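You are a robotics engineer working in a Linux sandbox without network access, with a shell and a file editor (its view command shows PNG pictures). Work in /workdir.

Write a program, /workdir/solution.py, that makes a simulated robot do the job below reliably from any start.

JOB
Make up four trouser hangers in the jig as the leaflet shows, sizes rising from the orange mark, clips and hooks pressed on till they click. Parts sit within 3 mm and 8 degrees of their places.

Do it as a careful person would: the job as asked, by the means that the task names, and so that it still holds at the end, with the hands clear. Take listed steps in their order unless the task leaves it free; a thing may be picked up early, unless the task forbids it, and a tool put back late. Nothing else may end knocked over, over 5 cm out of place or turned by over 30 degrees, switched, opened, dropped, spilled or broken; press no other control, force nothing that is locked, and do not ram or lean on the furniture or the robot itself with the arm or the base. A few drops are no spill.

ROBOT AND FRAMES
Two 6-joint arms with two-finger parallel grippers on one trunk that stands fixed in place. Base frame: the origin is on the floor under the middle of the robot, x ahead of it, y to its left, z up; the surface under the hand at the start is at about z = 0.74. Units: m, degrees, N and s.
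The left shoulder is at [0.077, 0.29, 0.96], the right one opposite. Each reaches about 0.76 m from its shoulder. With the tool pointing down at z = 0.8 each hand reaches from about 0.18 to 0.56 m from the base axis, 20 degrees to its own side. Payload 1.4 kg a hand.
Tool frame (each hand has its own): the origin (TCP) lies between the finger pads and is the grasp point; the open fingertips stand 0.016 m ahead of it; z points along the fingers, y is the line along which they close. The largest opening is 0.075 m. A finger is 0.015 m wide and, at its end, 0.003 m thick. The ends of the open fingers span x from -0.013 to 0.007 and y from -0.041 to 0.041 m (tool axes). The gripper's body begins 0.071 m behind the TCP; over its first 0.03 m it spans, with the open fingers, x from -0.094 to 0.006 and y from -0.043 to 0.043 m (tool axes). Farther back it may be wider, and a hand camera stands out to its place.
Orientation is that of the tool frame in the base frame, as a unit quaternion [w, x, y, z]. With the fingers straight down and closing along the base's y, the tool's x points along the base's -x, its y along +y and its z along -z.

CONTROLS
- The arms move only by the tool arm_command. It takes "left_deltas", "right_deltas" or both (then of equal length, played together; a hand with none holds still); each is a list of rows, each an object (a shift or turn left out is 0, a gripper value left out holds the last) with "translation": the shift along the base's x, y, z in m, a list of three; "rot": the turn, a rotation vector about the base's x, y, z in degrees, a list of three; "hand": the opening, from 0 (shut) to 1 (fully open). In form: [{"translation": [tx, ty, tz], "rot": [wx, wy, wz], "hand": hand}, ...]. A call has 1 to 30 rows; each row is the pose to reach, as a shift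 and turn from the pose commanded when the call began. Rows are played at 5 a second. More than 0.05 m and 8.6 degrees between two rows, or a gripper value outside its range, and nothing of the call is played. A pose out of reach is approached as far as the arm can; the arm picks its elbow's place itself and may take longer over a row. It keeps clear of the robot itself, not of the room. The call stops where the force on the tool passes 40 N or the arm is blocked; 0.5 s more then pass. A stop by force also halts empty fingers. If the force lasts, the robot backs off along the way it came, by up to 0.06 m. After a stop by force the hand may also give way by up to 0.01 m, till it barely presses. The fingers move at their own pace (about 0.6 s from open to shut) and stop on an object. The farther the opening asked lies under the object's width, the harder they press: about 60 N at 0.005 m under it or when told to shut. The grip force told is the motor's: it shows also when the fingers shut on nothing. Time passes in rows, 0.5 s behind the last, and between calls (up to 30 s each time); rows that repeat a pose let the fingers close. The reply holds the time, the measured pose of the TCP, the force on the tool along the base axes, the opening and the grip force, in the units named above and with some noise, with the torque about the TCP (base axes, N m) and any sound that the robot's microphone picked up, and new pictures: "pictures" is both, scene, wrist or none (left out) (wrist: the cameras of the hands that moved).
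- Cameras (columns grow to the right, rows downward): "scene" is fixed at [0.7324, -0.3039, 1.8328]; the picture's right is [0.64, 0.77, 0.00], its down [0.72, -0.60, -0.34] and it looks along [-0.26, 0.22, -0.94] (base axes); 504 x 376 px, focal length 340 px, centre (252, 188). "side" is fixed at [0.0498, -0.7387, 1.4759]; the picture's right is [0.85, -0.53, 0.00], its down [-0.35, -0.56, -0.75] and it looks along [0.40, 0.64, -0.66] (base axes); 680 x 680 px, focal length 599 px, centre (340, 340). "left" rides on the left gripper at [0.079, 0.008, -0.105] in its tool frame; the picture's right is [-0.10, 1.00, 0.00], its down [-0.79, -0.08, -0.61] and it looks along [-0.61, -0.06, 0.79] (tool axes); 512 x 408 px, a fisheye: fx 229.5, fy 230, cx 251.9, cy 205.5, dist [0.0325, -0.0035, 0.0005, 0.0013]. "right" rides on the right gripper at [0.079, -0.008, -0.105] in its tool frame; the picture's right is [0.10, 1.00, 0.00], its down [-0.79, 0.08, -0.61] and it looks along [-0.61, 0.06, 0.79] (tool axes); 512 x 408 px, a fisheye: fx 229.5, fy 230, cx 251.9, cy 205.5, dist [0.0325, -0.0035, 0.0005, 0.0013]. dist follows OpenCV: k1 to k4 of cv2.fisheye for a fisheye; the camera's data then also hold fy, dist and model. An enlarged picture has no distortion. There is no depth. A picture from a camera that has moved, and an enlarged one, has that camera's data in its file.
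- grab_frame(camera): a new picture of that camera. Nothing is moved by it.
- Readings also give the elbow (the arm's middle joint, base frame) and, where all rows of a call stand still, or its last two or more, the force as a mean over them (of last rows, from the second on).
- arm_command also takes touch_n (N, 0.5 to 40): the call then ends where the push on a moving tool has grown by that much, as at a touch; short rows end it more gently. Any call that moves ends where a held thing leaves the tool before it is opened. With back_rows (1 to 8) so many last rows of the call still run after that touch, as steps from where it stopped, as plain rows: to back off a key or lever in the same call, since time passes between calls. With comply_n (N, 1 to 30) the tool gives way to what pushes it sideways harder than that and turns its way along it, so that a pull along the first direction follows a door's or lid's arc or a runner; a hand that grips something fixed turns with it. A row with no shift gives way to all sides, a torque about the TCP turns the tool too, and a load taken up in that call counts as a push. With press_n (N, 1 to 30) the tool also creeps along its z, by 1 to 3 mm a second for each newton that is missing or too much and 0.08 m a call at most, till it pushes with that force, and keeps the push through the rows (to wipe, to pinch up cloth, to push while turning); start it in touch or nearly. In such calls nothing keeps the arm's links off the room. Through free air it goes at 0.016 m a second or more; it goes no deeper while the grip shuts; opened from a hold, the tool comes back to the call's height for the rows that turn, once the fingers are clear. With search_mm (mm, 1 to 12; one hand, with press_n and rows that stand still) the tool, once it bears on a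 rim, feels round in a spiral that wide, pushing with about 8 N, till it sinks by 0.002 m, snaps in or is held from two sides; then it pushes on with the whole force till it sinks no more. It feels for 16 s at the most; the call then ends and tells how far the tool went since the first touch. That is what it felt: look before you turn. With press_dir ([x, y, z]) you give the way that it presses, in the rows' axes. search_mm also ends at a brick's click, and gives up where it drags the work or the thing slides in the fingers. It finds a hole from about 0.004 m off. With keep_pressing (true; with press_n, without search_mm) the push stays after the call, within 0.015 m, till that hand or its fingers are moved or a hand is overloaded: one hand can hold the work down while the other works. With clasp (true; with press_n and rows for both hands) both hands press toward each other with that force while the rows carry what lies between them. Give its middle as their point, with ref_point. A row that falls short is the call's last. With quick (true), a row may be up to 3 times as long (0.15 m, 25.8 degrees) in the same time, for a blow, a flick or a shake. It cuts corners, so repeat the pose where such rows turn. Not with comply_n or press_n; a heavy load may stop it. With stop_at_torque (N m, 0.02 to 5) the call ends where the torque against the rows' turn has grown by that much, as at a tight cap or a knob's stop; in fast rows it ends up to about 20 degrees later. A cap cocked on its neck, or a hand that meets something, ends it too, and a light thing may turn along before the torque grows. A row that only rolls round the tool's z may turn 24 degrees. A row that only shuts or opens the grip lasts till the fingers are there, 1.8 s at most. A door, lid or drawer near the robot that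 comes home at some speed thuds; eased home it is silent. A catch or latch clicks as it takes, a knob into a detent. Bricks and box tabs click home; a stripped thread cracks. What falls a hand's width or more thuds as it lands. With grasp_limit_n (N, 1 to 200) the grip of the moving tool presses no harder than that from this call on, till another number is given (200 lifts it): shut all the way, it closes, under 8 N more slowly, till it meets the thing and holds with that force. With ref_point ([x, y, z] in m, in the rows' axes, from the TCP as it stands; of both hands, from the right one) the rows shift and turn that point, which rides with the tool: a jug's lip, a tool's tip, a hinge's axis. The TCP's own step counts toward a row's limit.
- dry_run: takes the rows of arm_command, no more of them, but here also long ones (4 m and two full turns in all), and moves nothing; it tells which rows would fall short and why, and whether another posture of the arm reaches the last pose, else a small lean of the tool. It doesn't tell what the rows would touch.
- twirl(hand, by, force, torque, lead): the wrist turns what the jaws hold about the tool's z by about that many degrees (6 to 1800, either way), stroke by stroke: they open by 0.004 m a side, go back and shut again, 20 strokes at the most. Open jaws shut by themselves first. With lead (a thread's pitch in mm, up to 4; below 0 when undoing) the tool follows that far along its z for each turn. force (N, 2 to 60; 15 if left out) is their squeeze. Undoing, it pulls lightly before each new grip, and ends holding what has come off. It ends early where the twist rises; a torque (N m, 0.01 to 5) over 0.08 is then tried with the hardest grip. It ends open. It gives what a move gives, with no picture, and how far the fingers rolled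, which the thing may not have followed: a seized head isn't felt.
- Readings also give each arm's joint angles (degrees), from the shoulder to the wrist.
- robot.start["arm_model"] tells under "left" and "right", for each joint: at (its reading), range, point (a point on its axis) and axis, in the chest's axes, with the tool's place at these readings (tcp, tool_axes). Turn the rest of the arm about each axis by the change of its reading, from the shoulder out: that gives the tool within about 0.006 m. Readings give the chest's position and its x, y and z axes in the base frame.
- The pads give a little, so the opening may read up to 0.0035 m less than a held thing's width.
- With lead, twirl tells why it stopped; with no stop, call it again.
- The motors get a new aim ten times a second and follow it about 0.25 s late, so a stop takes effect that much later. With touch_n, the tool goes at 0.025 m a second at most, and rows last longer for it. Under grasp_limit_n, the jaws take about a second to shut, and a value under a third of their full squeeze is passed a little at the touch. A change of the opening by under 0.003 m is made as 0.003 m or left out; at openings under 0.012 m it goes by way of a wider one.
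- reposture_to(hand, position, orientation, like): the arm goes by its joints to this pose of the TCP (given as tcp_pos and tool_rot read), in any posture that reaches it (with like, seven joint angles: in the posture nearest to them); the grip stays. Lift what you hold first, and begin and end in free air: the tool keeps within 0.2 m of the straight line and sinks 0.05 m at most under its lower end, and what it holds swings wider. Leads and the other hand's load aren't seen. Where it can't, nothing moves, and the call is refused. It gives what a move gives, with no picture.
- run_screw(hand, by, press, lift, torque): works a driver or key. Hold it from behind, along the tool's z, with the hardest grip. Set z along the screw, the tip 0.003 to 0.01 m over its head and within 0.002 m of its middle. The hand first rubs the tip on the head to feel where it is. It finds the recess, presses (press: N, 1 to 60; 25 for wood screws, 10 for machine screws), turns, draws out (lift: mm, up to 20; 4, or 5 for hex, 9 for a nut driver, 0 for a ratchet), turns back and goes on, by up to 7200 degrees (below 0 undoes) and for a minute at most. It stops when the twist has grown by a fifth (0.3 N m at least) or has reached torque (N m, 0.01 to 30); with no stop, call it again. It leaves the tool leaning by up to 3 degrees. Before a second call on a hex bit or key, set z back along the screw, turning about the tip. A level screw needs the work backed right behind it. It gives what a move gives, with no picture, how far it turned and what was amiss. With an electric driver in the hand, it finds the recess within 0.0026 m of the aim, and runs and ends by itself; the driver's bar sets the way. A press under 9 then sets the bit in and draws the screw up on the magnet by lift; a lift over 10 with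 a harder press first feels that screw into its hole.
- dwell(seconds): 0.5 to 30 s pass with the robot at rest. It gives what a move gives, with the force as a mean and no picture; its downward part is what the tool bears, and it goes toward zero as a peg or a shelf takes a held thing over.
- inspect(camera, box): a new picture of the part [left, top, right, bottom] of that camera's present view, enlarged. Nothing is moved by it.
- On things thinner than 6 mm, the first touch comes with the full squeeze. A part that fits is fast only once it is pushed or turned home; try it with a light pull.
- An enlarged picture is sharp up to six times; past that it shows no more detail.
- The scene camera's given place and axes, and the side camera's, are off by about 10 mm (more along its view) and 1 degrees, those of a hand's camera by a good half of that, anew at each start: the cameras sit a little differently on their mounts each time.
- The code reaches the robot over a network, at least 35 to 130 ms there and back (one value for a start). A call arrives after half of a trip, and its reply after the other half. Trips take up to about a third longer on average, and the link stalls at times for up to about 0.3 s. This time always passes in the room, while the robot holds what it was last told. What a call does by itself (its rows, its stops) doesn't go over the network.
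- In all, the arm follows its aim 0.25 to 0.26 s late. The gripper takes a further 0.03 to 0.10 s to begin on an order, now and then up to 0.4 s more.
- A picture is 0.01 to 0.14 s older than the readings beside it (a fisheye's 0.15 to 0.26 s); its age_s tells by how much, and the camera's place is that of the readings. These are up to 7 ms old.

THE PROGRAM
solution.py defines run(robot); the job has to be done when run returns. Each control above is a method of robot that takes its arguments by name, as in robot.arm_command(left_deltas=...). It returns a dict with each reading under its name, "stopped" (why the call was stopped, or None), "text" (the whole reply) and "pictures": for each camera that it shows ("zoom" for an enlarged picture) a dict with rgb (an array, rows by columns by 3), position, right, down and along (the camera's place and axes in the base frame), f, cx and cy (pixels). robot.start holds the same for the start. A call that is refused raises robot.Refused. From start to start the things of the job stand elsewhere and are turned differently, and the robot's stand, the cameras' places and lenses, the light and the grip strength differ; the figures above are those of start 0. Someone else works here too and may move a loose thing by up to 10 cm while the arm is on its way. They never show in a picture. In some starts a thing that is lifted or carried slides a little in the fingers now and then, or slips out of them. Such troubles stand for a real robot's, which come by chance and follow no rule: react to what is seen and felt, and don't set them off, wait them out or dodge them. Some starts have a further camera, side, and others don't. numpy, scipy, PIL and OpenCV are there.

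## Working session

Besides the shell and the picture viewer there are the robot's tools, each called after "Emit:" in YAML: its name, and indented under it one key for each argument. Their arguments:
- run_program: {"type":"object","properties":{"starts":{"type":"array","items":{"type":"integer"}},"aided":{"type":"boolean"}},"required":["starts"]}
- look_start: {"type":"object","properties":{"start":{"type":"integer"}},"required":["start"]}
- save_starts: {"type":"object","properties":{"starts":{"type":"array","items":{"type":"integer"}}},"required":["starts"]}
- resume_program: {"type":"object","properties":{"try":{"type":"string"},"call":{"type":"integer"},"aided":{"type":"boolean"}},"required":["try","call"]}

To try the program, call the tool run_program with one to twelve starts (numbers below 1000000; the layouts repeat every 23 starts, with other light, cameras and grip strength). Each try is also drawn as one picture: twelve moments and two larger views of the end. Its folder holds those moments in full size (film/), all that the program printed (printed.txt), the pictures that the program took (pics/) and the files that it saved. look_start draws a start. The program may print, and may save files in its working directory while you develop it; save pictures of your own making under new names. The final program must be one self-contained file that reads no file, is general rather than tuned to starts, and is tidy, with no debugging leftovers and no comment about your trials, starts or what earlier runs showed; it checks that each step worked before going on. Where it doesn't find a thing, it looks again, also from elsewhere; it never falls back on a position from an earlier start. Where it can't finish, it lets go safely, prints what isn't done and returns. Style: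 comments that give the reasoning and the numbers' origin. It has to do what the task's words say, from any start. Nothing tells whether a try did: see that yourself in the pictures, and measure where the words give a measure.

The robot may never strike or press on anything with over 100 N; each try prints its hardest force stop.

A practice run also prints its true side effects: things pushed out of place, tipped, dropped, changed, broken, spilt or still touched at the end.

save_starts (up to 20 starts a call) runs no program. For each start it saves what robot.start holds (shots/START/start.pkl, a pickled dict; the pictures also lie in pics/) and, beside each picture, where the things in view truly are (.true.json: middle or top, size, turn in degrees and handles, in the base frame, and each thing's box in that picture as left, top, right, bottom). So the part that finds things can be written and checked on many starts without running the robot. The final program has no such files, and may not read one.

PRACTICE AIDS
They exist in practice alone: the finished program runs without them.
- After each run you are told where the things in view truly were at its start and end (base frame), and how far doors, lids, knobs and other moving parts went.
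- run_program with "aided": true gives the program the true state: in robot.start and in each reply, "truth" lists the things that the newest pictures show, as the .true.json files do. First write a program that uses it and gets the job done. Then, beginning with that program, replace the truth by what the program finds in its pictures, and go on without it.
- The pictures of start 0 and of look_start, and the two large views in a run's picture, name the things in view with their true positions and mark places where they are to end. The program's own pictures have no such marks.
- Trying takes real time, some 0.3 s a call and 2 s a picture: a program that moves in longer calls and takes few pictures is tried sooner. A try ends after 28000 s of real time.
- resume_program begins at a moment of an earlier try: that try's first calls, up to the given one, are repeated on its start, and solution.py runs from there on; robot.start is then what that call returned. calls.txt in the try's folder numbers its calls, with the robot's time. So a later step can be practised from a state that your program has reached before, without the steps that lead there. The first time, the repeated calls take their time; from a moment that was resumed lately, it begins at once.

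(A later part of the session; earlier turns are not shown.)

```bash
cd /workdir && cat src/kin.py src/fit.py
```

```text
import itertools
import math
import numpy as np
import cv2
from scipy.spatial.transform import Rotation

def rot(v):
    return cv2.Rodrigues(np.asarray(v, float))[0]
def rotvec(R):
    return Rotation.from_matrix(R).as_rotvec()
def rx(a):
    c, s = math.cos(a), math.sin(a)
    return np.array([[1, 0, 0], [0, c, -s], [0, s, c]])
def ry(a):
    c, s = math.cos(a), math.sin(a)
    return np.array([[c, 0, s], [0, 1, 0], [-s, 0, c]])
def rz(a):
    c, s = math.cos(a), math.sin(a)
    return np.array([[c, -s, 0], [s, c, 0], [0, 0, 1]])
def pose(R=None, p=(0, 0, 0)):
    T = np.eye(4)
    if R is not None:
        T[:3, :3] = R
    T[:3, 3] = p
    return T
def inv(T):
    return pose(T[:3, :3].T, -T[:3, :3].T @ T[:3, 3])
def apply(T, P):
    return np.asarray(P) @ T[:3, :3].T + T[:3, 3]
DEG = math.pi / 180
BASE = {'left': np.array([0.06, 0.3, 0.96]), 'right': np.array([0.06, -0.3, 0.96])}
LOW = np.array([-140, -88, 17, -88, -88, -118]) * DEG
HIGH = np.array([140, 118, 175, 88, 88, 118]) * DEG
def joints_of(side, a):
    s = -1 if side == 'left' else 1
    return np.array([s * a[0], a[1], a[3], a[4], s * (a[5] - 90), s * a[6]]) * DEG
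def chain(side, q):
    R1 = rz(q[0]); p2 = BASE[side] + R1 @ [0.02, 0, 0]
    p3 = p2 + R1 @ ry(q[1]) @ [0, 0, 0.264]
    p4 = p3 + R1 @ ry(q[1] + q[2]) @ [-0.06, 0, 0.245]
    R4 = R1 @ ry(q[1] + q[2] + q[3])
    p5 = p4 + R4 @ [0, 0, 0.074]
    R = R4 @ rx(q[4]) @ rz(q[5])
    return (np.array([BASE[side], p2, p3, p4, p5, p5]),
            np.array([R1[:, 2], R1[:, 1], R1[:, 1], R1[:, 1], R4[:, 0], R[:, 2]]),
            pose(R, p5 + R @ [0.044, 0, 0.1663]))
def fk(side, q):
    return chain(side, q)[2]
def ik(side, T):
    """The joint angles for one tool pose or an array of them; NaN where out of reach."""
    R = T[..., :3, :3]
    w = T[..., :3, 3] - R @ [0.044, 0, 0.1663] - BASE[side]
    head = np.arctan2(w[..., 1], w[..., 0])
    c, s = np.cos(head)[..., None], np.sin(head)[..., None]
    ahead, aside = c * R[..., 0, :] + s * R[..., 1, :], c * R[..., 1, :] - s * R[..., 0, :]
    pitch = np.arctan2(ahead[..., 2], R[..., 2, 2]) % (2 * math.pi)
    r = np.hypot(w[..., 0], w[..., 1]) - 0.02 - 0.074 * np.sin(pitch)
    z = w[..., 2] - 0.074 * np.cos(pitch)
    upper, fore = 0.264, math.hypot(0.06, 0.245)
    bend = (r * r + z * z - upper ** 2 - fore ** 2) / (2 * upper * fore)
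    bend = np.arccos(np.where(np.abs(bend) <= 1, bend, np.nan))
    shoulder = np.arctan2(r, z) - np.arctan2(fore * np.sin(bend), upper + fore * np.cos(bend))
    elbow = bend + math.atan2(0.06, 0.245)
    return np.stack([head, shoulder, elbow, pitch - shoulder - elbow, np.arcsin(np.clip(-aside[..., 2], -1, 1)),
                     np.arctan2(aside[..., 0], aside[..., 1])], -1)
DOWN = np.diag([-1.0, 1, -1])
def leeway(q):
    """How far postures are from the nearest joint limit, in degrees. A nearly straight elbow counts a quarter."""
    return np.nan_to_num(np.minimum((q - LOW) * [1, 1, 0.25, 1, 1, 1], HIGH - q).min(-1) / DEG, nan=-90)
def unit(v):
    return np.asarray(v) / (np.linalg.norm(v) + 1e-12)
def shifted(T, by):
    T = T.copy()
    T[..., :3, 3] += by
    return T
def turned(T, R, about):
    return pose(R, about - R @ about) @ T
UP = np.array([0.0, 0, 1])

# ---------------------------------------------------------------- shapes
from scipy.spatial import ConvexHull, cKDTree
from scipy.linalg import block_diag
from scipy.spatial.distance import cdist


def box(x, y, z):
    return [(a, b, c) for a in x for b in y for c in z]


def lathe(profile, sides=24, at=(0, 0)):
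    turn = np.arange(sides) * 2 * math.pi / sides
    return [(at[0] + r * math.cos(a), at[1] + r * math.sin(a), z) for r, z in profile for a in turn]


class Shape:
    """A rigid thing as a union of convex pieces (corner lists in mm), with points along its edges."""

    def __init__(self, pieces, step=1.0):
        self.pieces = [np.asarray(p, float) / 1000 for p in pieces]
        planes, rows = [], []
        for k, corners in enumerate(self.pieces):
            hull = ConvexHull(corners)
            eq = hull.equations
            planes.append(eq[np.unique(eq.round(5) + 0.0, axis=0, return_index=True)[1]])
            for i, m in np.ndindex(hull.neighbors.shape):
                j = hull.neighbors[i, m]
                if i < j and eq[i, :3] @ eq[j, :3] < 0.9995:
                    a, b = corners[np.delete(hull.simplices[i], m)]
                    length = np.linalg.norm(b - a)
                    n = max(1, round(length * 1000 / step))
                    rows += [(*(a + (b - a) * (t + 0.5) / n), *((b - a) / length), *eq[i, :3], *eq[j, :3], k)
                             for t in range(n)]
        most = max(map(len, planes))
        self.planes = np.array([np.vstack([p] + [p[:1]] * (most - len(p))) for p in planes])
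        self.corners = np.vstack(self.pieces)
        self.lows = np.array([p.min(0) for p in self.pieces])
        self.highs = np.array([p.max(0) for p in self.pieces])
        # Where another piece covers one of an edge's two faces it is a joint and shows nothing.
        rows = np.array(rows)
        aside = 2e-4 * (rows[:, 6:9] - rows[:, 9:12])
        rows = rows[~(self.holds(rows[:, :3] + aside) | self.holds(rows[:, :3] - aside))]
        self.points, self.along, self.owner = rows[:, :3], rows[:, 3:6], rows[:, 12].astype(int)
        self.faces = rows[:, 6:12].reshape(-1, 2, 3)
        self.sharp = (self.faces[:, 0] * self.faces[:, 1]).sum(1) < 0.72
        self.telltale = np.ones(len(rows), bool)

    def holds(self, points):
        inside = np.zeros(len(points), bool)
        for planes in self.planes:
            inside |= (points @ planes[:, :3].T + planes[:, 3]).max(1) < -1e-6
        return inside

    def first_hit(self, eye, points, shrink=0.0):
        """Where each ray from the eye first meets the shape (1: at its point, inf: never)."""
        rays = points - eye
        rays = np.where(np.abs(rays) < 1e-9, 1e-9, rays)
        a = (self.lows - eye)[None] / rays[:, None]
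        b = (self.highs - eye)[None] / rays[:, None]
        ray, piece = np.nonzero(np.minimum(a, b).max(2) <= np.maximum(a, b).min(2))
        room = (-(self.planes[..., :3] @ eye + self.planes[..., 3]) - shrink)[piece]
        rate = np.einsum('nfk,nk->nf', self.planes[piece, :, :3], rays[ray])
        rate = np.where(np.abs(rate) < 1e-12, 1e-12, rate)
        enter = np.where(rate < 0, room / rate, -np.inf).max(1)
        leave = np.where(rate > 0, room / rate, np.inf).min(1)
        hit = (enter < leave) & (enter > 0)
        first = np.full(len(points), np.inf)
        np.minimum.at(first, ray[hit], enter[hit])
        return first


# ---------------------------------------------------------------- fitting shapes to pictures
class Thing:
    """A shape (or a camera) at a pose T, with the covariance of a shift and a turn in world axes."""

    def __init__(self, shape, T, cov=None):
        self.shape, self.T = shape, T
        self.cov = np.zeros((6, 6)) if cov is None else cov


def spread(mm, degrees, axes=np.eye(3)):
    """A pose covariance from standard deviations along and about the given axes."""
    A = block_diag(axes * np.asarray(mm) / 1000, axes * np.asarray(degrees) * DEG)
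    return A @ A.T


def nudged(T, d):
    return pose(rot(d[3:]) @ T[:3, :3], T[:3, 3] + d[:3])


class View(Thing):
    """An enlarged picture: a pinhole camera whose pixel centres lie at half coordinates."""

    def __init__(self, picture, T, cov=None):
        super().__init__(None, T, cov)
        self.f, self.centre = picture['f'], np.array([picture['cx'], picture['cy']]) - 0.5
        self.raw = np.asarray(picture['rgb'], np.float32)
        self.rgb = cv2.GaussianBlur(self.raw, (0, 0), 0.9)
        self.size = np.array(self.rgb.shape[1::-1])
        self.dx = cv2.Sobel(self.rgb, -1, 1, 0, scale=1 / 8)
        self.dy = cv2.Sobel(self.rgb, -1, 0, 1, scale=1 / 8)
        self.grain = float(np.median(np.abs(self.dx.mean(2)))) + 0.05
        self.screens = []

    def project(self, points):
        c = apply(inv(self.T), points)
        return self.centre + self.f * c[..., :2] / np.maximum(c[..., 2:], 1e-4)

    def ray(self, pixels):
        flat = (np.asarray(pixels, float) - self.centre) / self.f
        return np.concatenate([flat, np.ones(flat.shape[:-1] + (1,))], -1) @ self.T[:3, :3].T

    def inside(self, pixels, margin=3):
        return np.all((pixels > margin) & (pixels < self.size - 1 - margin), -1)

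    def sample(self, image, pixels):
        pixels = np.asarray(pixels, np.float32)
        if pixels.ndim == 2:
            return self.sample(image, pixels[None])[0]
        return cv2.remap(image, pixels[..., 0], pixels[..., 1], cv2.INTER_LINEAR, borderMode=cv2.BORDER_REPLICATE)

    def hidden(self, points, but=None):
        out = np.zeros(len(points), bool)
        for screen in self.screens:
            if screen is not but:
                back = inv(screen.T)
                out |= screen.shape.first_hit(apply(back, self.T[:3, 3]), apply(back, points), 3e-4) < 0.995
        return out

    def edges(self, thing, most):
        """Visible edge points of a thing: place, outward normal of the sight plane, is it outline."""
        s, eye = thing.shape, apply(inv(thing.T), self.T[:3, 3])
        facing = np.einsum('esk,ek->es', s.faces, eye - s.points) > 0
        ids = np.nonzero((facing[:, 0] != facing[:, 1]) | (facing.all(1) & s.sharp))[0]
        ids = ids[self.inside(self.project(apply(thing.T, s.points[ids])))]
        ids = thinned(ids, 2 * most)
        sight = s.points[ids] - eye
        far = np.linalg.norm(sight, axis=1)
        out = np.cross(s.along[ids], sight)
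        across = np.linalg.norm(out, axis=1) + 1e-12
        out *= (np.where((out * s.faces[ids].sum(1)).sum(1) < 0, -1, 1) / across)[:, None]
        points = apply(thing.T, s.points[ids])
        seen = (s.first_hit(eye, s.points[ids], 5e-5) > 1 - 3e-4 / far) & (across > 0.3 * far)
        keep = thinned(np.nonzero(seen & ~self.hidden(points, thing))[0], most)
        outline = np.isinf(s.first_hit(eye, s.points[ids[keep]] + 4e-4 * out[keep]))
        return points[keep], out[keep] @ thing.T[:3, :3].T, outline, ids[keep]

    def steps_across(self, pixels, normals, reach, outline, likeness, keep=6):
        """The strongest colour steps along each normal: their offsets in pixels, and weights 0..1."""
        offsets = np.arange(-reach - 3, reach + 4)
        line = pixels[:, None] + offsets[None, :, None] * normals[:, None]
        dx, dy, rgb = (self.sample(image, line) for image in (self.dx, self.dy, self.rgb))
        nx, ny = normals[:, 0, None, None], normals[:, 1, None, None]
        across = np.sqrt(((dx * nx + dy * ny) ** 2).mean(2))
        along = ((dy * nx - dx * ny) ** 2).mean(2)[:, 3:-3]
        a, b, c = across[:, 2:-4], across[:, 3:-3], across[:, 4:-2]
        # A real edge is a narrow peak; a shadow's soft border is as steep three pixels off.
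        narrow = np.maximum(b - 0.7 * np.minimum(across[:, :-6], across[:, 6:]), 0) ** 2
        floor = (4 * self.grain + 0.012 * rgb[:, 3:-3].mean(2)) ** 2
        weight = narrow / (narrow + floor) * (b * b / (b * b + along + 1e-9)) ** 5
        weight *= (b >= a) & (b > c) & self.inside(line[:, 3:-3], 1)
        if likeness:
            like = likeness(rgb[:, 1:-5], rgb[:, 5:-1])
            weight *= np.where(outline[:, None], like, 0.6)
        place = offsets[3:-3] + np.clip(0.5 * (a - c) / np.minimum(a - 2 * b + c, -1e-6), -0.5, 0.5)
        best = np.argsort(-weight, 1)[:, :keep]
        return np.take_along_axis(place, best, 1), np.take_along_axis(weight, best, 1)


def thinned(ids, most):
    return ids if len(ids) <= most else ids[np.linspace(0, len(ids) - 1, most).astype(int)]


class Fit:
    """A Kalman filter over the poses of some things and cameras, fed with edges in pictures."""

    DRAWS = np.random.default_rng(0).normal(size=(1500, 6)) * np.linspace(0, 1, 1500)[:, None] ** 0.2 * 1.4

    def __init__(self, *things):
        self.things = list(things)
        self.cov = block_diag(*(t.cov for t in things))

    def observe(self, view, thing, likeness=None, need=0.35, most=260):
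        """Match the thing's edges in the view. Gives the share found; under `need` nothing changes."""
        before = [t.T for t in self.things]
        state, quality, self.support = np.zeros(len(self.cov)), 0.0, 0.0
        slots = [self.things.index(t) if t in self.things else None for t in (view, thing)]
        for attempt in range(3):
            points, out, outline, ids = view.edges(thing, most)
            if len(points) < 12:
                quality = 0.0
                break
            depth = (points - view.T[:3, 3]) @ view.T[:3, 2]
            normals = out @ view.T[:3, :2]
            flat = np.linalg.norm(normals, axis=1)
            scale = view.f / depth / flat
            J = np.zeros((len(points), len(state)))
            for slot, t, sign in zip(slots, (view, thing), (-1, 1)):
                if slot is not None:
                    J[:, 6 * slot:6 * slot + 6] = sign * scale[:, None] * np.hstack([out, np.cross(points - t.T[:3, 3], out)])
            # Only six directions of the state move this thing in this view: work in those, whitened.
            values, vectors = np.linalg.eigh(self.cov)
            root = vectors * np.sqrt(np.maximum(values, 0))
            basis = root @ np.linalg.svd(J @ root, full_matrices=False)[2][:6].T
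            A = J @ basis
            doubt = np.percentile(np.linalg.norm(A, axis=1), 85)
            sigma = math.hypot(0.7, 1.5e-4 * np.median(scale))
            reach = int(np.clip(3 * doubt if attempt == 0 else 0, 4 * sigma + 3, 90))
            place, weight = view.steps_across(view.project(points), normals / flat[:, None], reach, outline,
                                              likeness, 3 + reach // 8)
            place = place + (J @ state)[:, None]
            share = min(1.0, 40 / len(points))
            if attempt == 0:
                blur = max(sigma, doubt / 3)
                tries = self.best_draws(A, place, weight, blur, share, reach)
                blurs = np.geomspace(blur, sigma, 9)
            else:
                tries = np.linalg.lstsq(A, J @ state, rcond=1e-9)[0][None]
                blurs = np.geomspace(2 * sigma, sigma, 5)
            z, found, trust = self.settle(tries, A, place, weight, blurs, share)
            moved = np.abs(A @ z - J @ state).max()
            state, quality = basis @ z, float(found[outline].mean() if likeness and outline.sum() > 11 else found.mean())
            for k, t in enumerate(self.things):
                t.T = nudged(before[k], state[6 * k:6 * k + 6])
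            if moved < 2 and (attempt or reach < 12):
                break
        if quality < need:
            for t, T in zip(self.things, before):
                t.T = T
            return quality
        left = np.linalg.inv(np.eye(6) + A.T @ (A * trust[:, None]))
        self.cov = self.cov - basis @ (np.eye(6) - left) @ basis.T
        self.support = found[thing.shape.telltale[ids]].sum() / (thing.shape.telltale[ids].sum() + 2)
        for k, t in enumerate(self.things):
            t.cov = self.cov[6 * k:6 * k + 6, 6 * k:6 * k + 6]
        return quality

    def best_draws(self, A, place, weight, blur, share, reach):
        """Of many poses drawn from the prior, those whose edges lie best on the picture's."""
        grid = np.arange(-reach - 1, reach + 2)
        table = np.log(0.15 + (weight[..., None] * np.exp(-0.5 * ((grid - place[..., None]) / blur) ** 2)).max(1))
        cells = np.clip(np.rint(self.DRAWS @ A.T).astype(int) + reach + 1, 0, len(grid) - 1)
        score = share * table[np.arange(len(A)), cells].sum(1) - 0.25 * (self.DRAWS ** 2).sum(1)
        return self.DRAWS[np.r_[0, np.argsort(-score)[:19]]]

    @staticmethod
    def settle(tries, A, place, weight, blurs, share):
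        """Soft matching with a shrinking tolerance from each try; gives the best outcome."""
        for blur in [*blurs, blurs[-1], blurs[-1]]:
            near = weight * np.exp(-0.5 * ((place - (tries @ A.T)[..., None]) / (1.3 * blur)) ** 2)
            total = near.sum(2) + 1e-9
            trust = share * total / (total + 0.15) / blur ** 2
            H = np.eye(6) + (A.T * trust[:, None]) @ A
            tries = np.linalg.solve(H, ((trust * (near * place).sum(2) / total) @ A)[..., None])[..., 0]
        found = near.max(2)
        k = np.argmax(share * np.log(0.15 + found).sum(1) - 0.5 * (tries ** 2).sum(1))
        return tries[k], found[k], trust[k]
```

```bash
cd /workdir && cat src/parts.py src/arm.py src/survey.py
```

```text
# ---------------------------------------------------------------- the parts, in mm
def jig_pieces():
    pieces = [box((-115, 115), (-130, 130), (0, 4)), box((-115.2, -101), (-70, 70), (0, 4.3))]
    gaps = [-118.85, -90, -30, 30, 90, 118.85]
    for s in (-1, 1):
        pieces.append(box((-115, 115), (s * 110, s * 130), (4, 41)))
        pieces.append([(x, s * y, z) for x in (-115, 115)
                       for y, z in ((120.6, 41), (130, 41), (130, 52), (122.7, 52), (120.6, 48.6))])
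        pieces += [box((a + 3.85, b - 3.85), (s * 110, s * 120.6), (41, 48.6))
                   + box((a + 5.85, b - 5.85), (s * 110, s * 120.6), (52,)) for a, b in zip(gaps, gaps[1:])]
    return pieces


SOCKETS = [(95, 187 + 66 * k) for k in range(4)]
PEGS = [(x, -190 - 62 * k) for x in (-55, -135) for k in range(4)]


def board_pieces():
    """The board that the jig is fixed to, with its holders for hooks, clips and bars."""
    return ([box((-190, 150), (-430, 430), (-10, 0))]
            + [lathe([(r, 0), (r, z)], 16, at) for at in SOCKETS for r, z in ((7.8, 15.7), (2.6, 16))]
            + [box((x - 3, x + 3), (y - 12, y + 12), (0, 18)) for x, y in PEGS]
            + [box((x + s * 4.5, x + s * 9.5), (y - 5.5, y + 5.5), (0, 10))
               for x in range(-145, 12, 52) for y in (245, 335) for s in (-1, 1)])


def bar_pieces(sides=24):
    bumps = [[(x, s * at + y, z) for x in (-3.2, 3.2) for y, z in ((-3.2, 17.8), (0, 23), (3.2, 17.8))]
             for s in (-1, 1) for at in (65, 93)]
    return [box((-3.25, 3.25), (-119.8, 119.8), (0.2, 17.8)), lathe([(10, 4), (10, 22)], sides),
            lathe([(5.9, 22), (5.9, 38)], sides), lathe([(2.55, 37), (2.55, 38.25)], 12)] + bumps


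def clip_pieces():
    pieces = [box((-8.1, 8.1), (-11, 11), (41, 45))]
    for s in (-1, 1):
        for profile in (((6, 0), (8.1, 0), (8.1, 41), (4, 41), (4, 4.4)), ((4.6, 45), (8.1, 45), (9.5, 55.7), (6.9, 56))):
            pieces.append([(s * x, y, z) for y in (-11, 11) for x, z in profile])
        pieces.append(box((s * 8.1, s * 8.7), (-4, 4), (20, 44)))
    return pieces


def marker_pieces(sides=24):
    return [lathe([(11, 0), (11, 16)], sides), lathe([(6.4, -0.25), (6.4, 16.25)], sides)]


LOOP_Z, LOOP_R = 71.7, 20.3
WIRE = np.array([(0, 29.5), (0, 45)] + [(-LOOP_R * math.cos(a), LOOP_Z + LOOP_R * math.sin(a))
                                        for a in np.linspace(-71, 199, 15) * DEG])


def hook_pieces(sides=24):
    runs = np.diff(WIRE, axis=0)
    runs /= np.linalg.norm(runs, axis=1)[:, None]
    mitres = np.vstack([runs[:1], runs]) + np.vstack([runs, runs[-1:]])
    mitres *= 2 / (mitres * mitres).sum(1)[:, None]
    rings = [[(a, y + b * v, z - b * u) for a, b, _ in lathe([(2, 0)], sides // 2)]
             for (y, z), (u, v) in zip(WIRE, mitres)]
    return [lathe([(1.2, 0), (2, 1.2), (2, 12)], sides // 2), lathe([(7.5, 12), (7.5, 26), (4, 29.5)], sides)] + \
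        [a + b for a, b in zip(rings, rings[1:])]


def finger_pieces(s):
    """The finger on side s of the tool, with its pad in the plane y = 0."""
    levels = [box((back, 7), (s * inner, s * outer), (z,)) for z, back, inner, outer in (
        (14.5, -5.5, 0, 2.9), (-11.4, -26.9, 0.5, 7.5), (-37.8, -51.4, 2.5, 17.9), (-53, -98, 3.5, 23), (-71, -98, 4, 24))]
    return [a + b for a, b in zip(levels, levels[1:])]


JIG, BAR, CLIP, MARKER, HOOK = (Shape(jig_pieces() + board_pieces(), 2.5), Shape(bar_pieces()), Shape(clip_pieces(), 0.8),
                                Shape(marker_pieces(), 0.7), Shape(hook_pieces()))
# A clip's outline is nearly the same end for end: only its steel spring and its bridge tell which is the top.
CLIP.telltale = cKDTree(CLIP.points).query(CLIP.points * [1, 1, -1] + [0, 0, 0.056])[0] > 0.002
FINGERS = [Shape(finger_pieces(s)) for s in (-1, 1)]
PALM = Shape([box((-97, 7), (-44, 44), (-90, -64))], 6)

# ---------------------------------------------------------------- cameras and arms
def camera_pose(picture):
    u, _, v = np.linalg.svd(np.array([picture['right'], picture['down'], picture['along']]).T)
    return pose(u @ v, picture['position'])


def pose_error(A, B):
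    """The shift and turn that take pose B to pose A."""
    return np.r_[A[:3, 3] - B[:3, 3], rotvec(A[:3, :3] @ B[:3, :3].T)]


class Trouble(Exception):
    """A step did not work out."""


class Link:
    """The robot, with its newest readings."""

    def __init__(self, robot):
        self.robot, self.read, self.lenses = robot, dict(robot.start), robot.start['pictures']

    def call(self, name, **arguments):
        reply = getattr(self.robot, name)(**arguments)
        self.read.update(reply)
        return reply

    def enlarge(self, camera, T, points, margin):
        """A picture of the points and a margin round them, from the camera thought to be at T."""
        lens = self.lenses[camera]
        c = apply(inv(T), np.atleast_2d(points))
        far = np.linalg.norm(c, axis=1)[:, None]
        sideways = np.cross(c, [0, 1, 0]) / far
        c = np.vstack([c + s * margin * d for s in (-1, 1) for d in (sideways, np.cross(c, sideways) / far)])
        if 'dist' in lens:
            r = np.hypot(c[:, 0], c[:, 1]) + 1e-9
            angle = np.minimum(np.arctan2(r, c[:, 2]), 62 * DEG)
            # An enlarged picture is rectified, so the corners of a wide one would take up most of it.
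            flat = np.clip(c[:, :2] * (angle * (1 + lens['dist'][0] * angle ** 2) / r)[:, None], [-0.62, -0.8], [0.62, 0.7])
        else:
            flat = c[:, :2] / c[:, 2:]
        pixels = flat * lens['f'] + [lens['cx'], lens['cy']]
        size = np.array(lens['rgb'].shape[1::-1])
        low = np.clip(np.floor(pixels.min(0)), 0, size - 30)
        high = np.clip(np.ceil(pixels.max(0)), low + 30, size)
        return self.call('inspect', camera=camera, box=[int(v) for v in (*low, *high)])['pictures']['zoom']


class Arm:
    STIFFNESS = np.array([330, 435, 370, 14, 14, 14])
    # Unknowns: camera shift and turn on its mount, joint zeros, sag of four joints, shift of the base.
    DOUBT = np.r_[[0.005] * 3, [0.4 * DEG] * 3, np.array([1.5, 1, 1, 2.5, 2.5, 3]) * DEG,
                  np.array([0.06, 0.15, 0.3, 0.3]) * DEG, 0.02, 0.02, 0.004, 0.7 * DEG, 0.7 * DEG]

    def __init__(self, link, side):
        self.link, self.side = link, side
        self.errors, self.errors_cov = np.zeros(len(self.DOUBT)), np.diag(self.DOUBT ** 2)
        self.nominal_mount = inv(self.reading()[1]) @ camera_pose(link.lenses[side])
        self.load = self.held = self.balance = None

    def get(self, name):
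        return self.link.read[f'{self.side}_{name}']

    def reading(self):
        """Joint angles and tool pose as read. The position is told more finely than the angles."""
        q = joints_of(self.side, self.get('joint angles'))
        return q, pose(fk(self.side, q)[:3, :3], self.get('tcp_pos'))

    def bent(self, q, errors):
        """How far the joints truly are from their readings: a zero error, and sag under the links' weight."""
        points, axes, T = chain(self.side, q)
        centres = np.array([*(points[1:4] + points[2:5]) / 2, apply(T, [-0.044, 0, -0.11])])
        weights = -9.81 * np.array([1.5, 1.0, 0.5, 1.1])
        levers = np.array([weights[j:] @ (centres[j:] - points[j + 1]) for j in range(4)])
        torques = axes[1:5, 0] * levers[:, 1] - axes[1:5, 1] * levers[:, 0]
        return errors[6:12] + np.r_[0, errors[12:16] * torques, 0]

    def footing(self, errors):
        return pose(rot([*errors[19:], 0]), BASE[self.side] + errors[16:19]) @ pose(None, -BASE[self.side])

    def true_pose(self, q, errors=None):
        errors = self.errors if errors is None else errors
        return self.footing(errors) @ fk(self.side, q + self.bent(q, errors))

    def tool(self, errors=None):
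        q, T = self.reading()
        true = self.true_pose(q, errors)
        true[:3, 3] += T[:3, 3] - fk(self.side, q)[:3, 3]
        return true

    def mount(self, errors=None):
        return nudged(self.nominal_mount, (self.errors if errors is None else errors)[:6])

    def camera(self, errors=None):
        return self.tool(errors) @ self.mount(errors)

    def posture(self, T):
        """Roughly the readings at which the tool is at T, for one pose or many."""
        return ik(self.side, shifted(T, -self.errors[16:19])) - self.errors[6:12]

    def ease(self, *poses):
        return np.minimum.reduce([leeway(self.posture(T)) for T in poses])

    def joints_for(self, T):
        """The readings at which the tool truly is at T."""
        true = ik(self.side, inv(self.footing(self.errors)) @ T)
        if leeway(true - self.errors[6:12]) < -3:
            raise Trouble('a pose is out of reach')
        return np.clip(true - self.bent(true - self.errors[6:12], self.errors), LOW, HIGH)

    def slope(self, predict, errors):
        here = predict(errors)
        return np.array([pose_error(predict(errors + d), here) for d in 1e-4 * np.eye(len(errors))]).T / 1e-4

    def learn(self, predict, seen, cov):
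        """Kalman update of the arm's errors from one measured pose."""
        errors = self.errors
        for _ in range(2):
            H = self.slope(predict, errors)
            gain = self.errors_cov @ H.T @ np.linalg.inv(H @ self.errors_cov @ H.T + cov)
            errors = self.errors + gain @ (pose_error(seen, predict(errors)) + H @ (errors - self.errors))
        self.errors, self.errors_cov = errors, self.errors_cov - gain @ H @ self.errors_cov

    def hand_things(self, T):
        half = self.get('finger_gap') / 2
        return [Thing(shape, T @ pose(None, (0, y, 0))) for shape, y in zip([*FINGERS, PALM], (-half, half, 0))]

    def look(self, points, margin, cov=None):
        T = self.camera()
        view = View(self.link.enlarge(self.side, T, points, margin), T, spread(1.0, 0.25) if cov is None else cov)
        view.screens = self.hand_things(self.tool())
        return view

    def send(self, poses, origin, opening=None, control='arm_command', **options):
        """Play poses (as read) as rows, which count from the pose `origin`."""
        hand = {} if opening is None else {'hand': float(np.clip(opening / 0.075, 0, 1))}
        rows = [{'translation': d[:3].tolist(), 'rot': (d[3:] / DEG).tolist(), **hand}
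                for d in (pose_error(T, origin) for T in poses)]
        return self.link.call(control, **{self.side + '_deltas': rows}, **options)

    def permitted(self, postures):
        """Would the robot, which keeps a wide berth round itself, let the arm go through these postures?"""
        try:
            reply = self.send([fk(self.side, q) for q in thinned(postures, 30)], self.reading()[1], control='dry_run')
        except self.link.robot.Refused:
            return False
        return 'would meet' not in reply['text']

    def follow(self, waypoints, pace=1.0, **options):
        """Go through joint readings, in rows of at most 36 mm and 7 degrees times `pace`, easing in and out."""
        q, origin = self.reading()
        fine = [origin]
        for goal in waypoints:
            n = int(np.abs(goal - q).max() / DEG) + 1
            fine += [fk(self.side, q + (goal - q) * (k + 1) / n) for k in range(n)]
            q = goal
        moves = np.array([pose_error(b, a) for a, b in zip(fine, fine[1:])])
        cost = np.maximum(np.linalg.norm(moves[:, :3], axis=1) / 0.036, np.linalg.norm(moves[:, 3:], axis=1) / (7 * DEG))
        total = np.r_[0, np.cumsum(cost + 1e-9)]
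        n = int(total[-1] / pace) + (3 if total[-1] > 0.15 else 1)
        sizes = np.minimum(1, np.minimum(np.arange(n) + 1, np.arange(n)[::-1] + 0.6) / 2)
        poses = []
        for at in np.cumsum(sizes) / sizes.sum() * total[-1]:
            k = min(np.searchsorted(total, at) - 1, len(moves) - 1)
            poses.append(nudged(fine[k], moves[k] * (at - total[k]) / (total[k + 1] - total[k])))
        poses.append(poses[-1])
        for k in range(0, len(poses), 30):
            reply = self.send(poses[k:k + 30], origin, **options)
            origin = poses[k:k + 30][-1]
            if reply['stopped']:
                break
        return reply

    def line(self, T, pace=0.35, **options):
        """Take the tool straight to the true pose T."""
        here = self.tool()
        d = pose_error(T, here)
        n = int(max(np.linalg.norm(d[:3]) / 0.008, np.linalg.norm(d[3:]) / (3 * DEG))) + 1
        waypoints = [self.joints_for(nudged(here, d * (k + 1) / n)) for k in range(n)]
        return self.follow(waypoints, pace, **options)

    def settle(self, T, within, tries=3):
        """Friction leaves the tool a millimetre or two off: send the rest until the readings agree."""
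        goal = fk(self.side, self.joints_for(T))
        for k in range(tries):
            now = self.reading()[1]
            d = pose_error(goal, now)
            if np.linalg.norm(d[:3]) < within and np.linalg.norm(d[3:]) < DEG:
                break
            self.send([nudged(now, d * np.repeat([0.9, 0.9 if np.linalg.norm(d[3:]) > 0.6 * DEG else 0], 3))], now)
        return k

    def grip(self, opening, force=None, rows=1):
        now = self.reading()[1]
        self.send([now] * rows, now, opening, **({} if force is None else {'grasp_limit_n': force}))
        return self.get('finger_gap')

    def jacobian(self, q, point):
        points, axes, _ = chain(self.side, q)
        return np.cross(axes, point - points).T

# ---------------------------------------------------------------- finding things from above
BOARD_TOP, TABLE_TOP = 0.749, 0.739


def ramp(value, zero, one):
    return np.clip((value - zero) / (one - zero), 0, 1)


def tints(rgb):
    """Log ratios red/green and green/blue, which light and shade leave alone."""
    logs = np.log(np.maximum(rgb, 0) + 6)
    return logs[..., 0] - logs[..., 1], logs[..., 1] - logs[..., 2]


def from_above(views, frame, half, pixel):
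    """Pictures from one spot as a single one that looks straight down on a rectangle about `frame`.

    Rows run along the frame's x, columns along its y. Later pictures add detail to the first.
    """
    eye = apply(inv(frame), views[0].T[:3, 3])
    x, y = np.meshgrid(*(np.arange(-h, h, pixel) for h in half), indexing='ij')
    ground = apply(frame, np.dstack([x, y, np.zeros_like(x)]))
    image = None
    for view in views:
        pixels = view.project(ground)
        rgb, shown = view.sample(view.raw, pixels).astype(np.float32), view.inside(pixels, 0)
        if image is None:
            first, image, covered = rgb, rgb.copy(), shown
        elif shown.any():
            # Each picture has its own exposure: give it the broad light of the first.
            light = [cv2.blur(a * shown[..., None], (45, 45)) + 1e-3 for a in (first, rgb)]
            image[shown] = (rgb * light[0] / light[1])[shown]
    picture = {'rgb': image, 'f': eye[2] / pixel, 'cx': (eye[1] + half[1]) / pixel + 0.5, 'cy': (eye[0] + half[0]) / pixel + 0.5}
    top = View(picture, frame @ pose(np.array([[0, 1, 0], [1, 0, 0], [0, 0, -1]]), eye))
    top.ground, top.pixel, top.covered = ground, pixel, covered
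    return top


def spot_jig(view):
    """Likely poses of the jig, best first: an orange strip at the edge of a dark square."""
    top = from_above([view], pose(None, (0.45, 0, BOARD_TOP)), (0.4, 0.5), 0.002)
    redness, light = tints(top.rgb)[0] * top.covered, np.log(top.rgb[..., 0] + 6)
    u, v = np.meshgrid(*[np.arange(-190, 191, 2)] * 2, indexing='ij')
    found = []
    for yaw in np.arange(-24, 25, 3) * DEG:
        x, y = u * math.cos(yaw) + v * math.sin(yaw), np.abs(v * math.cos(yaw) - u * math.sin(yaw))
        strip, square = np.maximum(np.abs(x + 108) - 7, y - 70), np.maximum(np.abs(x) - 115, y - 130)
        score = 0
        for image, weight, distance in ((redness, 1, strip), (light, -0.25, square)):
            inner, outer = distance < 0, (distance > 2) & (distance < 16)
            score += weight * cv2.filter2D(image, -1, (inner / inner.sum() - outer / outer.sum()).astype(np.float32))
        best = np.unravel_index(np.argmax(score), score.shape)
        found.append((score[best], pose(rz(yaw), top.ground[best])))
    return [T for _, T in sorted(found, key=lambda f: -f[0])]


def levelled(T, z):
    return pose(rz(math.atan2(T[1, 0], T[0, 0])), (*T[:2, 3], z))


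def darker_inside(inside, outside):
    return 0.15 + 0.85 * ramp(np.log((outside[..., 0] + 6) / (inside[..., 0] + 6)), -0.1, 0.1)


def ground(jig, points):
    """The height of the table, the board or the jig's floor under each point."""
    local = apply(inv(jig), points)
    x, y = local[..., 0], np.abs(local[..., 1])
    return TABLE_TOP + 0.01 * ((np.abs(x + 0.02) < 0.17) & (y < 0.43)) + 0.004 * ((np.abs(x) < 0.115) & (y < 0.13))


def colour_share(name, rgb):
    """How well colours, in which the table is grey, suit a part: 0 to 1."""
    rg, gb = tints(rgb)
    if name == 'yellow marker':
        return ramp(gb - 2.2 * np.abs(rg), 0.15, 0.4)
    if name == 'green marker':
        return ramp(-rg, 0.15, 0.35) * ramp(gb, 0, 0.15)
    if name == 'blue marker':
        return ramp(-rg, 0.15, 0.35) * ramp(-gb, 0.15, 0.3)
    if name == 'red marker':
        return ramp(rg - np.abs(gb), 0.15, 0.4)
    return ramp(np.abs(rg) + np.abs(gb), 0.6, 0.35)


def darkness(top, rgb):
    """How much darker each place is than the lightest of its surroundings, 0 to 1."""
    light = np.log(rgb[..., 0] + 6)
    size = round(0.045 / top.pixel)
    return ramp(cv2.morphologyEx(light, cv2.MORPH_CLOSE, np.ones((size, size), np.uint8)) - light, 0.25, 0.55)


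def spread_out(features, count):
    """Indices of so many rows that lie far from each other."""
    chosen, gap = [], np.full(len(features), np.inf)
    for _ in range(count):
        chosen.append(int(np.argmax(gap)))
        gap = np.minimum(gap, np.linalg.norm(features - features[chosen[-1]], axis=1))
    return chosen


def stencil(shape, R, count=40):
    """A part lying as R says, from straight above: its pose, edge points, their normals' angles, inner points."""
    corners = shape.corners @ R.T
    T = pose(R, -np.r_[(corners.min(0) + corners.max(0))[:2] / 2, corners[:, 2].min()])
    camera = View({'rgb': np.zeros((40, 40, 3)), 'f': 100, 'cx': 20, 'cy': 20}, pose(DOWN, (0.001, 0.002, 2)))
    points, out, outline, _ = camera.edges(Thing(shape, T), 600)
    angles = np.arctan2(out[:, 1], out[:, 0])
    pick = spread_out(np.c_[points[:, :2], 0.01 * np.cos(2 * angles), 0.01 * np.sin(2 * angles)], count)
    inner = (points - 0.0025 * out)[outline]
    return T, points[pick], angles[pick], inner[spread_out(inner[:, :2], 14)]


def candidates(top, kind, allowed, most):
    """The poses at which a part's stencil lies best on the edges and colours of a view from above."""
    def halved(image):
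        return cv2.GaussianBlur(image.astype(np.float32), (0, 0), 1.5)[::2, ::2]

    rgb = top.rgb * top.balance
    colour = colour_share(kind.name, rgb) * (darkness(top, rgb) if kind.shape is CLIP else 1) * allowed
    xx, yy, xy = (halved((a * b).mean(2)) for a, b in ((top.dy, top.dy), (top.dx, top.dx), (top.dx, top.dy)))
    gate = halved(cv2.dilate(colour, np.ones((5, 5)))) / (xx + yy + halved(2 * top.grain + 0.008 * rgb[..., 1]) ** 2)
    layers = [gate * ((xx - yy) * math.cos(a) + 2 * xy * math.sin(a)) for a in np.arange(12) * math.pi / 6] + [halved(colour)]
    step, (rows, columns), lifted = 2 * top.pixel, gate.shape, {}
    pad, eye = round(0.13 / step), top.T[:3, 3]

    def window(layer, point):
        """The layer, shifted so that a point of the stencil falls on the stencil's origin."""
        key = layer, round(point[2] / 0.006)
        if key not in lifted:
            shrink = 1 - key[1] * 0.006 / (eye[2] - BOARD_TOP)
            warp = np.c_[shrink * np.eye(2), (1 - shrink) * top.centre / 2 + pad]
            lifted[key] = cv2.warpAffine((layers[layer] * 100).astype(np.int16), warp, (columns + 2 * pad, rows + 2 * pad))
        r, c = pad + round(point[0] / step), pad + round(point[1] / step)
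        return lifted[key][r:r + rows, c:c + columns]

    best, which, poses = np.zeros(gate.shape, np.float32), np.zeros(gate.shape, int), []
    for R, span in kind.rests:
        T, points, angles, inner = stencil(kind.shape, R)
        for yaw in np.arange(0, span * DEG, 0.004 / np.linalg.norm(points[:, :2], axis=1).max()):
            turn = rz(yaw)
            edges = sum(window(round((a + yaw) * 12 / math.pi) % 12, p) for a, p in zip(angles, points @ turn.T))
            score = edges.astype(np.float32) * sum(window(12, p) for p in inner @ turn.T) / (1e4 * len(points) * len(inner))
            which[score > best] = len(poses)
            best = np.maximum(best, score)
            poses.append(pose(turn) @ T)
    peaks = np.argwhere((best == cv2.dilate(best, np.ones((7, 7)))) & (best > 0.1))
    peaks = sorted(map(tuple, peaks), key=lambda p: -best[p])[:most]
    axes = top.T[:3, :3] @ [[0, 1, 0], [1, 0, 0], [0, 0, -1]]
    return [(best[r, c], pose(axes, top.ground[2 * r, 2 * c]) @ poses[which[r, c]]) for r, c in peaks]


class Kind:
    def __init__(self, name, shape, count, centre, rests):
        self.name, self.shape, self.count, self.rests = name, shape, count, rests
        self.centre = np.array([0, 0, centre / 1000])


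UPRIGHT, ON_FACE, ON_BACK, ON_SIDE = np.eye(3), ry(90 * DEG), ry(-90 * DEG), rx(90 * DEG)
BARS = Kind('bar', BAR, 4, 11, [(UPRIGHT, 180), (ON_FACE, 360)])
CLIPS = Kind('clip', CLIP, 8, 29, [(ON_FACE, 360), (ON_SIDE, 360)])
MARKERS = [Kind(f'{colour} marker', MARKER, 1, 8, [(UPRIGHT, 1), (ON_FACE, 180), (ry(35 * DEG), 360)])
           for colour in ('yellow', 'green', 'blue', 'red')]
HOOKS = Kind('hook', HOOK, 4, 38, [(ON_FACE, 360), (ON_BACK, 360)])
KINDS = [BARS, CLIPS, *MARKERS, HOOKS]


def table_balance(top, jig):
    """Channel gains that make the table just beside the board grey."""
    local = apply(inv(jig), top.ground[::4, ::4])
    outside = np.maximum(np.abs(local[..., 0] + 0.02) - 0.17, np.abs(local[..., 1]) - 0.43)
    colours = top.rgb[::4, ::4][(outside > 0.01) & (outside < 0.035) & top.covered[::4, ::4]] + 1
    return np.median(colours[:, 1:2] / colours, axis=0)


def skin(pieces, spacing):
    """Points all over the faces of convex pieces, about so far apart."""
    points = []
    for corners in pieces:
        for triangle in corners[ConvexHull(corners).simplices]:
            sides = np.linalg.norm(np.roll(triangle, 1, 0) - np.roll(triangle, 2, 0), axis=1)
            a, b, c = np.roll(triangle, -np.argmax(sides), 0)
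            u, v = np.meshgrid(*(np.linspace(0, 1, int(np.linalg.norm(p - a) / spacing * 1.3) + 2) for p in (b, c)))
            points.append(a + np.c_[u.ravel(), v.ravel()][(u + v).ravel() < 1.0001] @ [b - a, c - a])
    points = np.vstack([*pieces, *points])
    return points[np.unique(np.rint(points / spacing) @ [1, 1e4, 1e8], return_index=True)[1]]


for each in KINDS:
    each.skin = skin(each.shape.pieces, 0.0015)
    each.coarse = skin(each.shape.pieces, 0.004)


class Part(Thing):
    def __init__(self, kind, T, cov=None):
        super().__init__(kind.shape, T, cov)
        self.kind = kind

    def centre(self):
        return apply(self.T, self.kind.centre)

    def doubt(self, mm, degrees, axes=np.eye(3), pivot=None):
        """Set the covariance from a doubt about the place of the centre (or a pivot) and the turn about it."""
        lever = np.eye(6)
        lever[:3, 3:] = np.cross(np.eye(3), self.T[:3, 3] - (self.centre() if pivot is None else pivot)).T
        self.cov = lever @ spread(mm, degrees, axes) @ lever.T

    def let_rest(self, jig):
        """Tilt and lower the part as its weight would, on the ground under it."""
        centre = self.centre()
        points = apply(self.T, self.kind.coarse)
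        slopes = np.linspace(-1, 1, 25) * np.abs(np.linspace(-1, 1, 25)) * 0.3
        slopes = np.array([(a, b) for a in slopes for b in slopes])
        lift = ((ground(jig, points) - points[:, 2]) - slopes @ (points - centre)[:, :2].T).max(1)
        k = np.argmin(lift + 0.001 * np.linalg.norm(slopes, axis=1))
        self.T = pose(rot([slopes[k, 1], -slopes[k, 0], 0]), centre + [0, 0, lift[k]]) @ pose(None, -centre) @ self.T

    def likeness(self, balance):
        if self.shape is CLIP:
            return darker_inside
        def like(inside, outside):
            within, beyond = (colour_share(self.kind.name, rgb * balance) for rgb in (inside, outside))
            return 0.1 + 0.9 * (within * (1 - 0.7 * beyond) if self.shape is MARKER else ramp(within - beyond, -0.5, 0) * ramp(within, 0, 0.5))
        return like


def overlap(a, b):
    """The share of part a that, seen from above, lies on part b."""
    if np.linalg.norm(a.centre() - b.centre()) > 0.25:
        return 0
    tree = cKDTree(apply(b.T, b.kind.coarse)[:, :2])
    return np.mean(tree.query(apply(a.T, a.kind.coarse)[:, :2])[0] < 0.003)


def find_parts(top, jig, wanted, allowed, most=30):
    found = []
    for kind in wanted:
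        for score, T in candidates(top, kind, allowed, 4 if kind.count == 1 else most):
            part = Part(kind, T)
            seen = part.centre()
            part.let_rest(jig)
            sight = seen - top.T[:3, 3]
            part.T[:2, 3] += sight[:2] * (part.centre()[2] - seen[2]) / sight[2]
            part.doubt((2, 2, 1), (1, 1, 1) if kind is BARS else (4, 4, 3))
            part.q = Fit(part).observe(top, part, part.likeness(top.balance), need=0.2)
            part.s = score
            part.score = math.sqrt(score * part.q)
            found.append(part)
    kept = []
    for part in sorted(found, key=lambda p: -p.score):
        if all(overlap(part, other) < 0.2 for other in kept):
            kept.append(part)
    return kept
```

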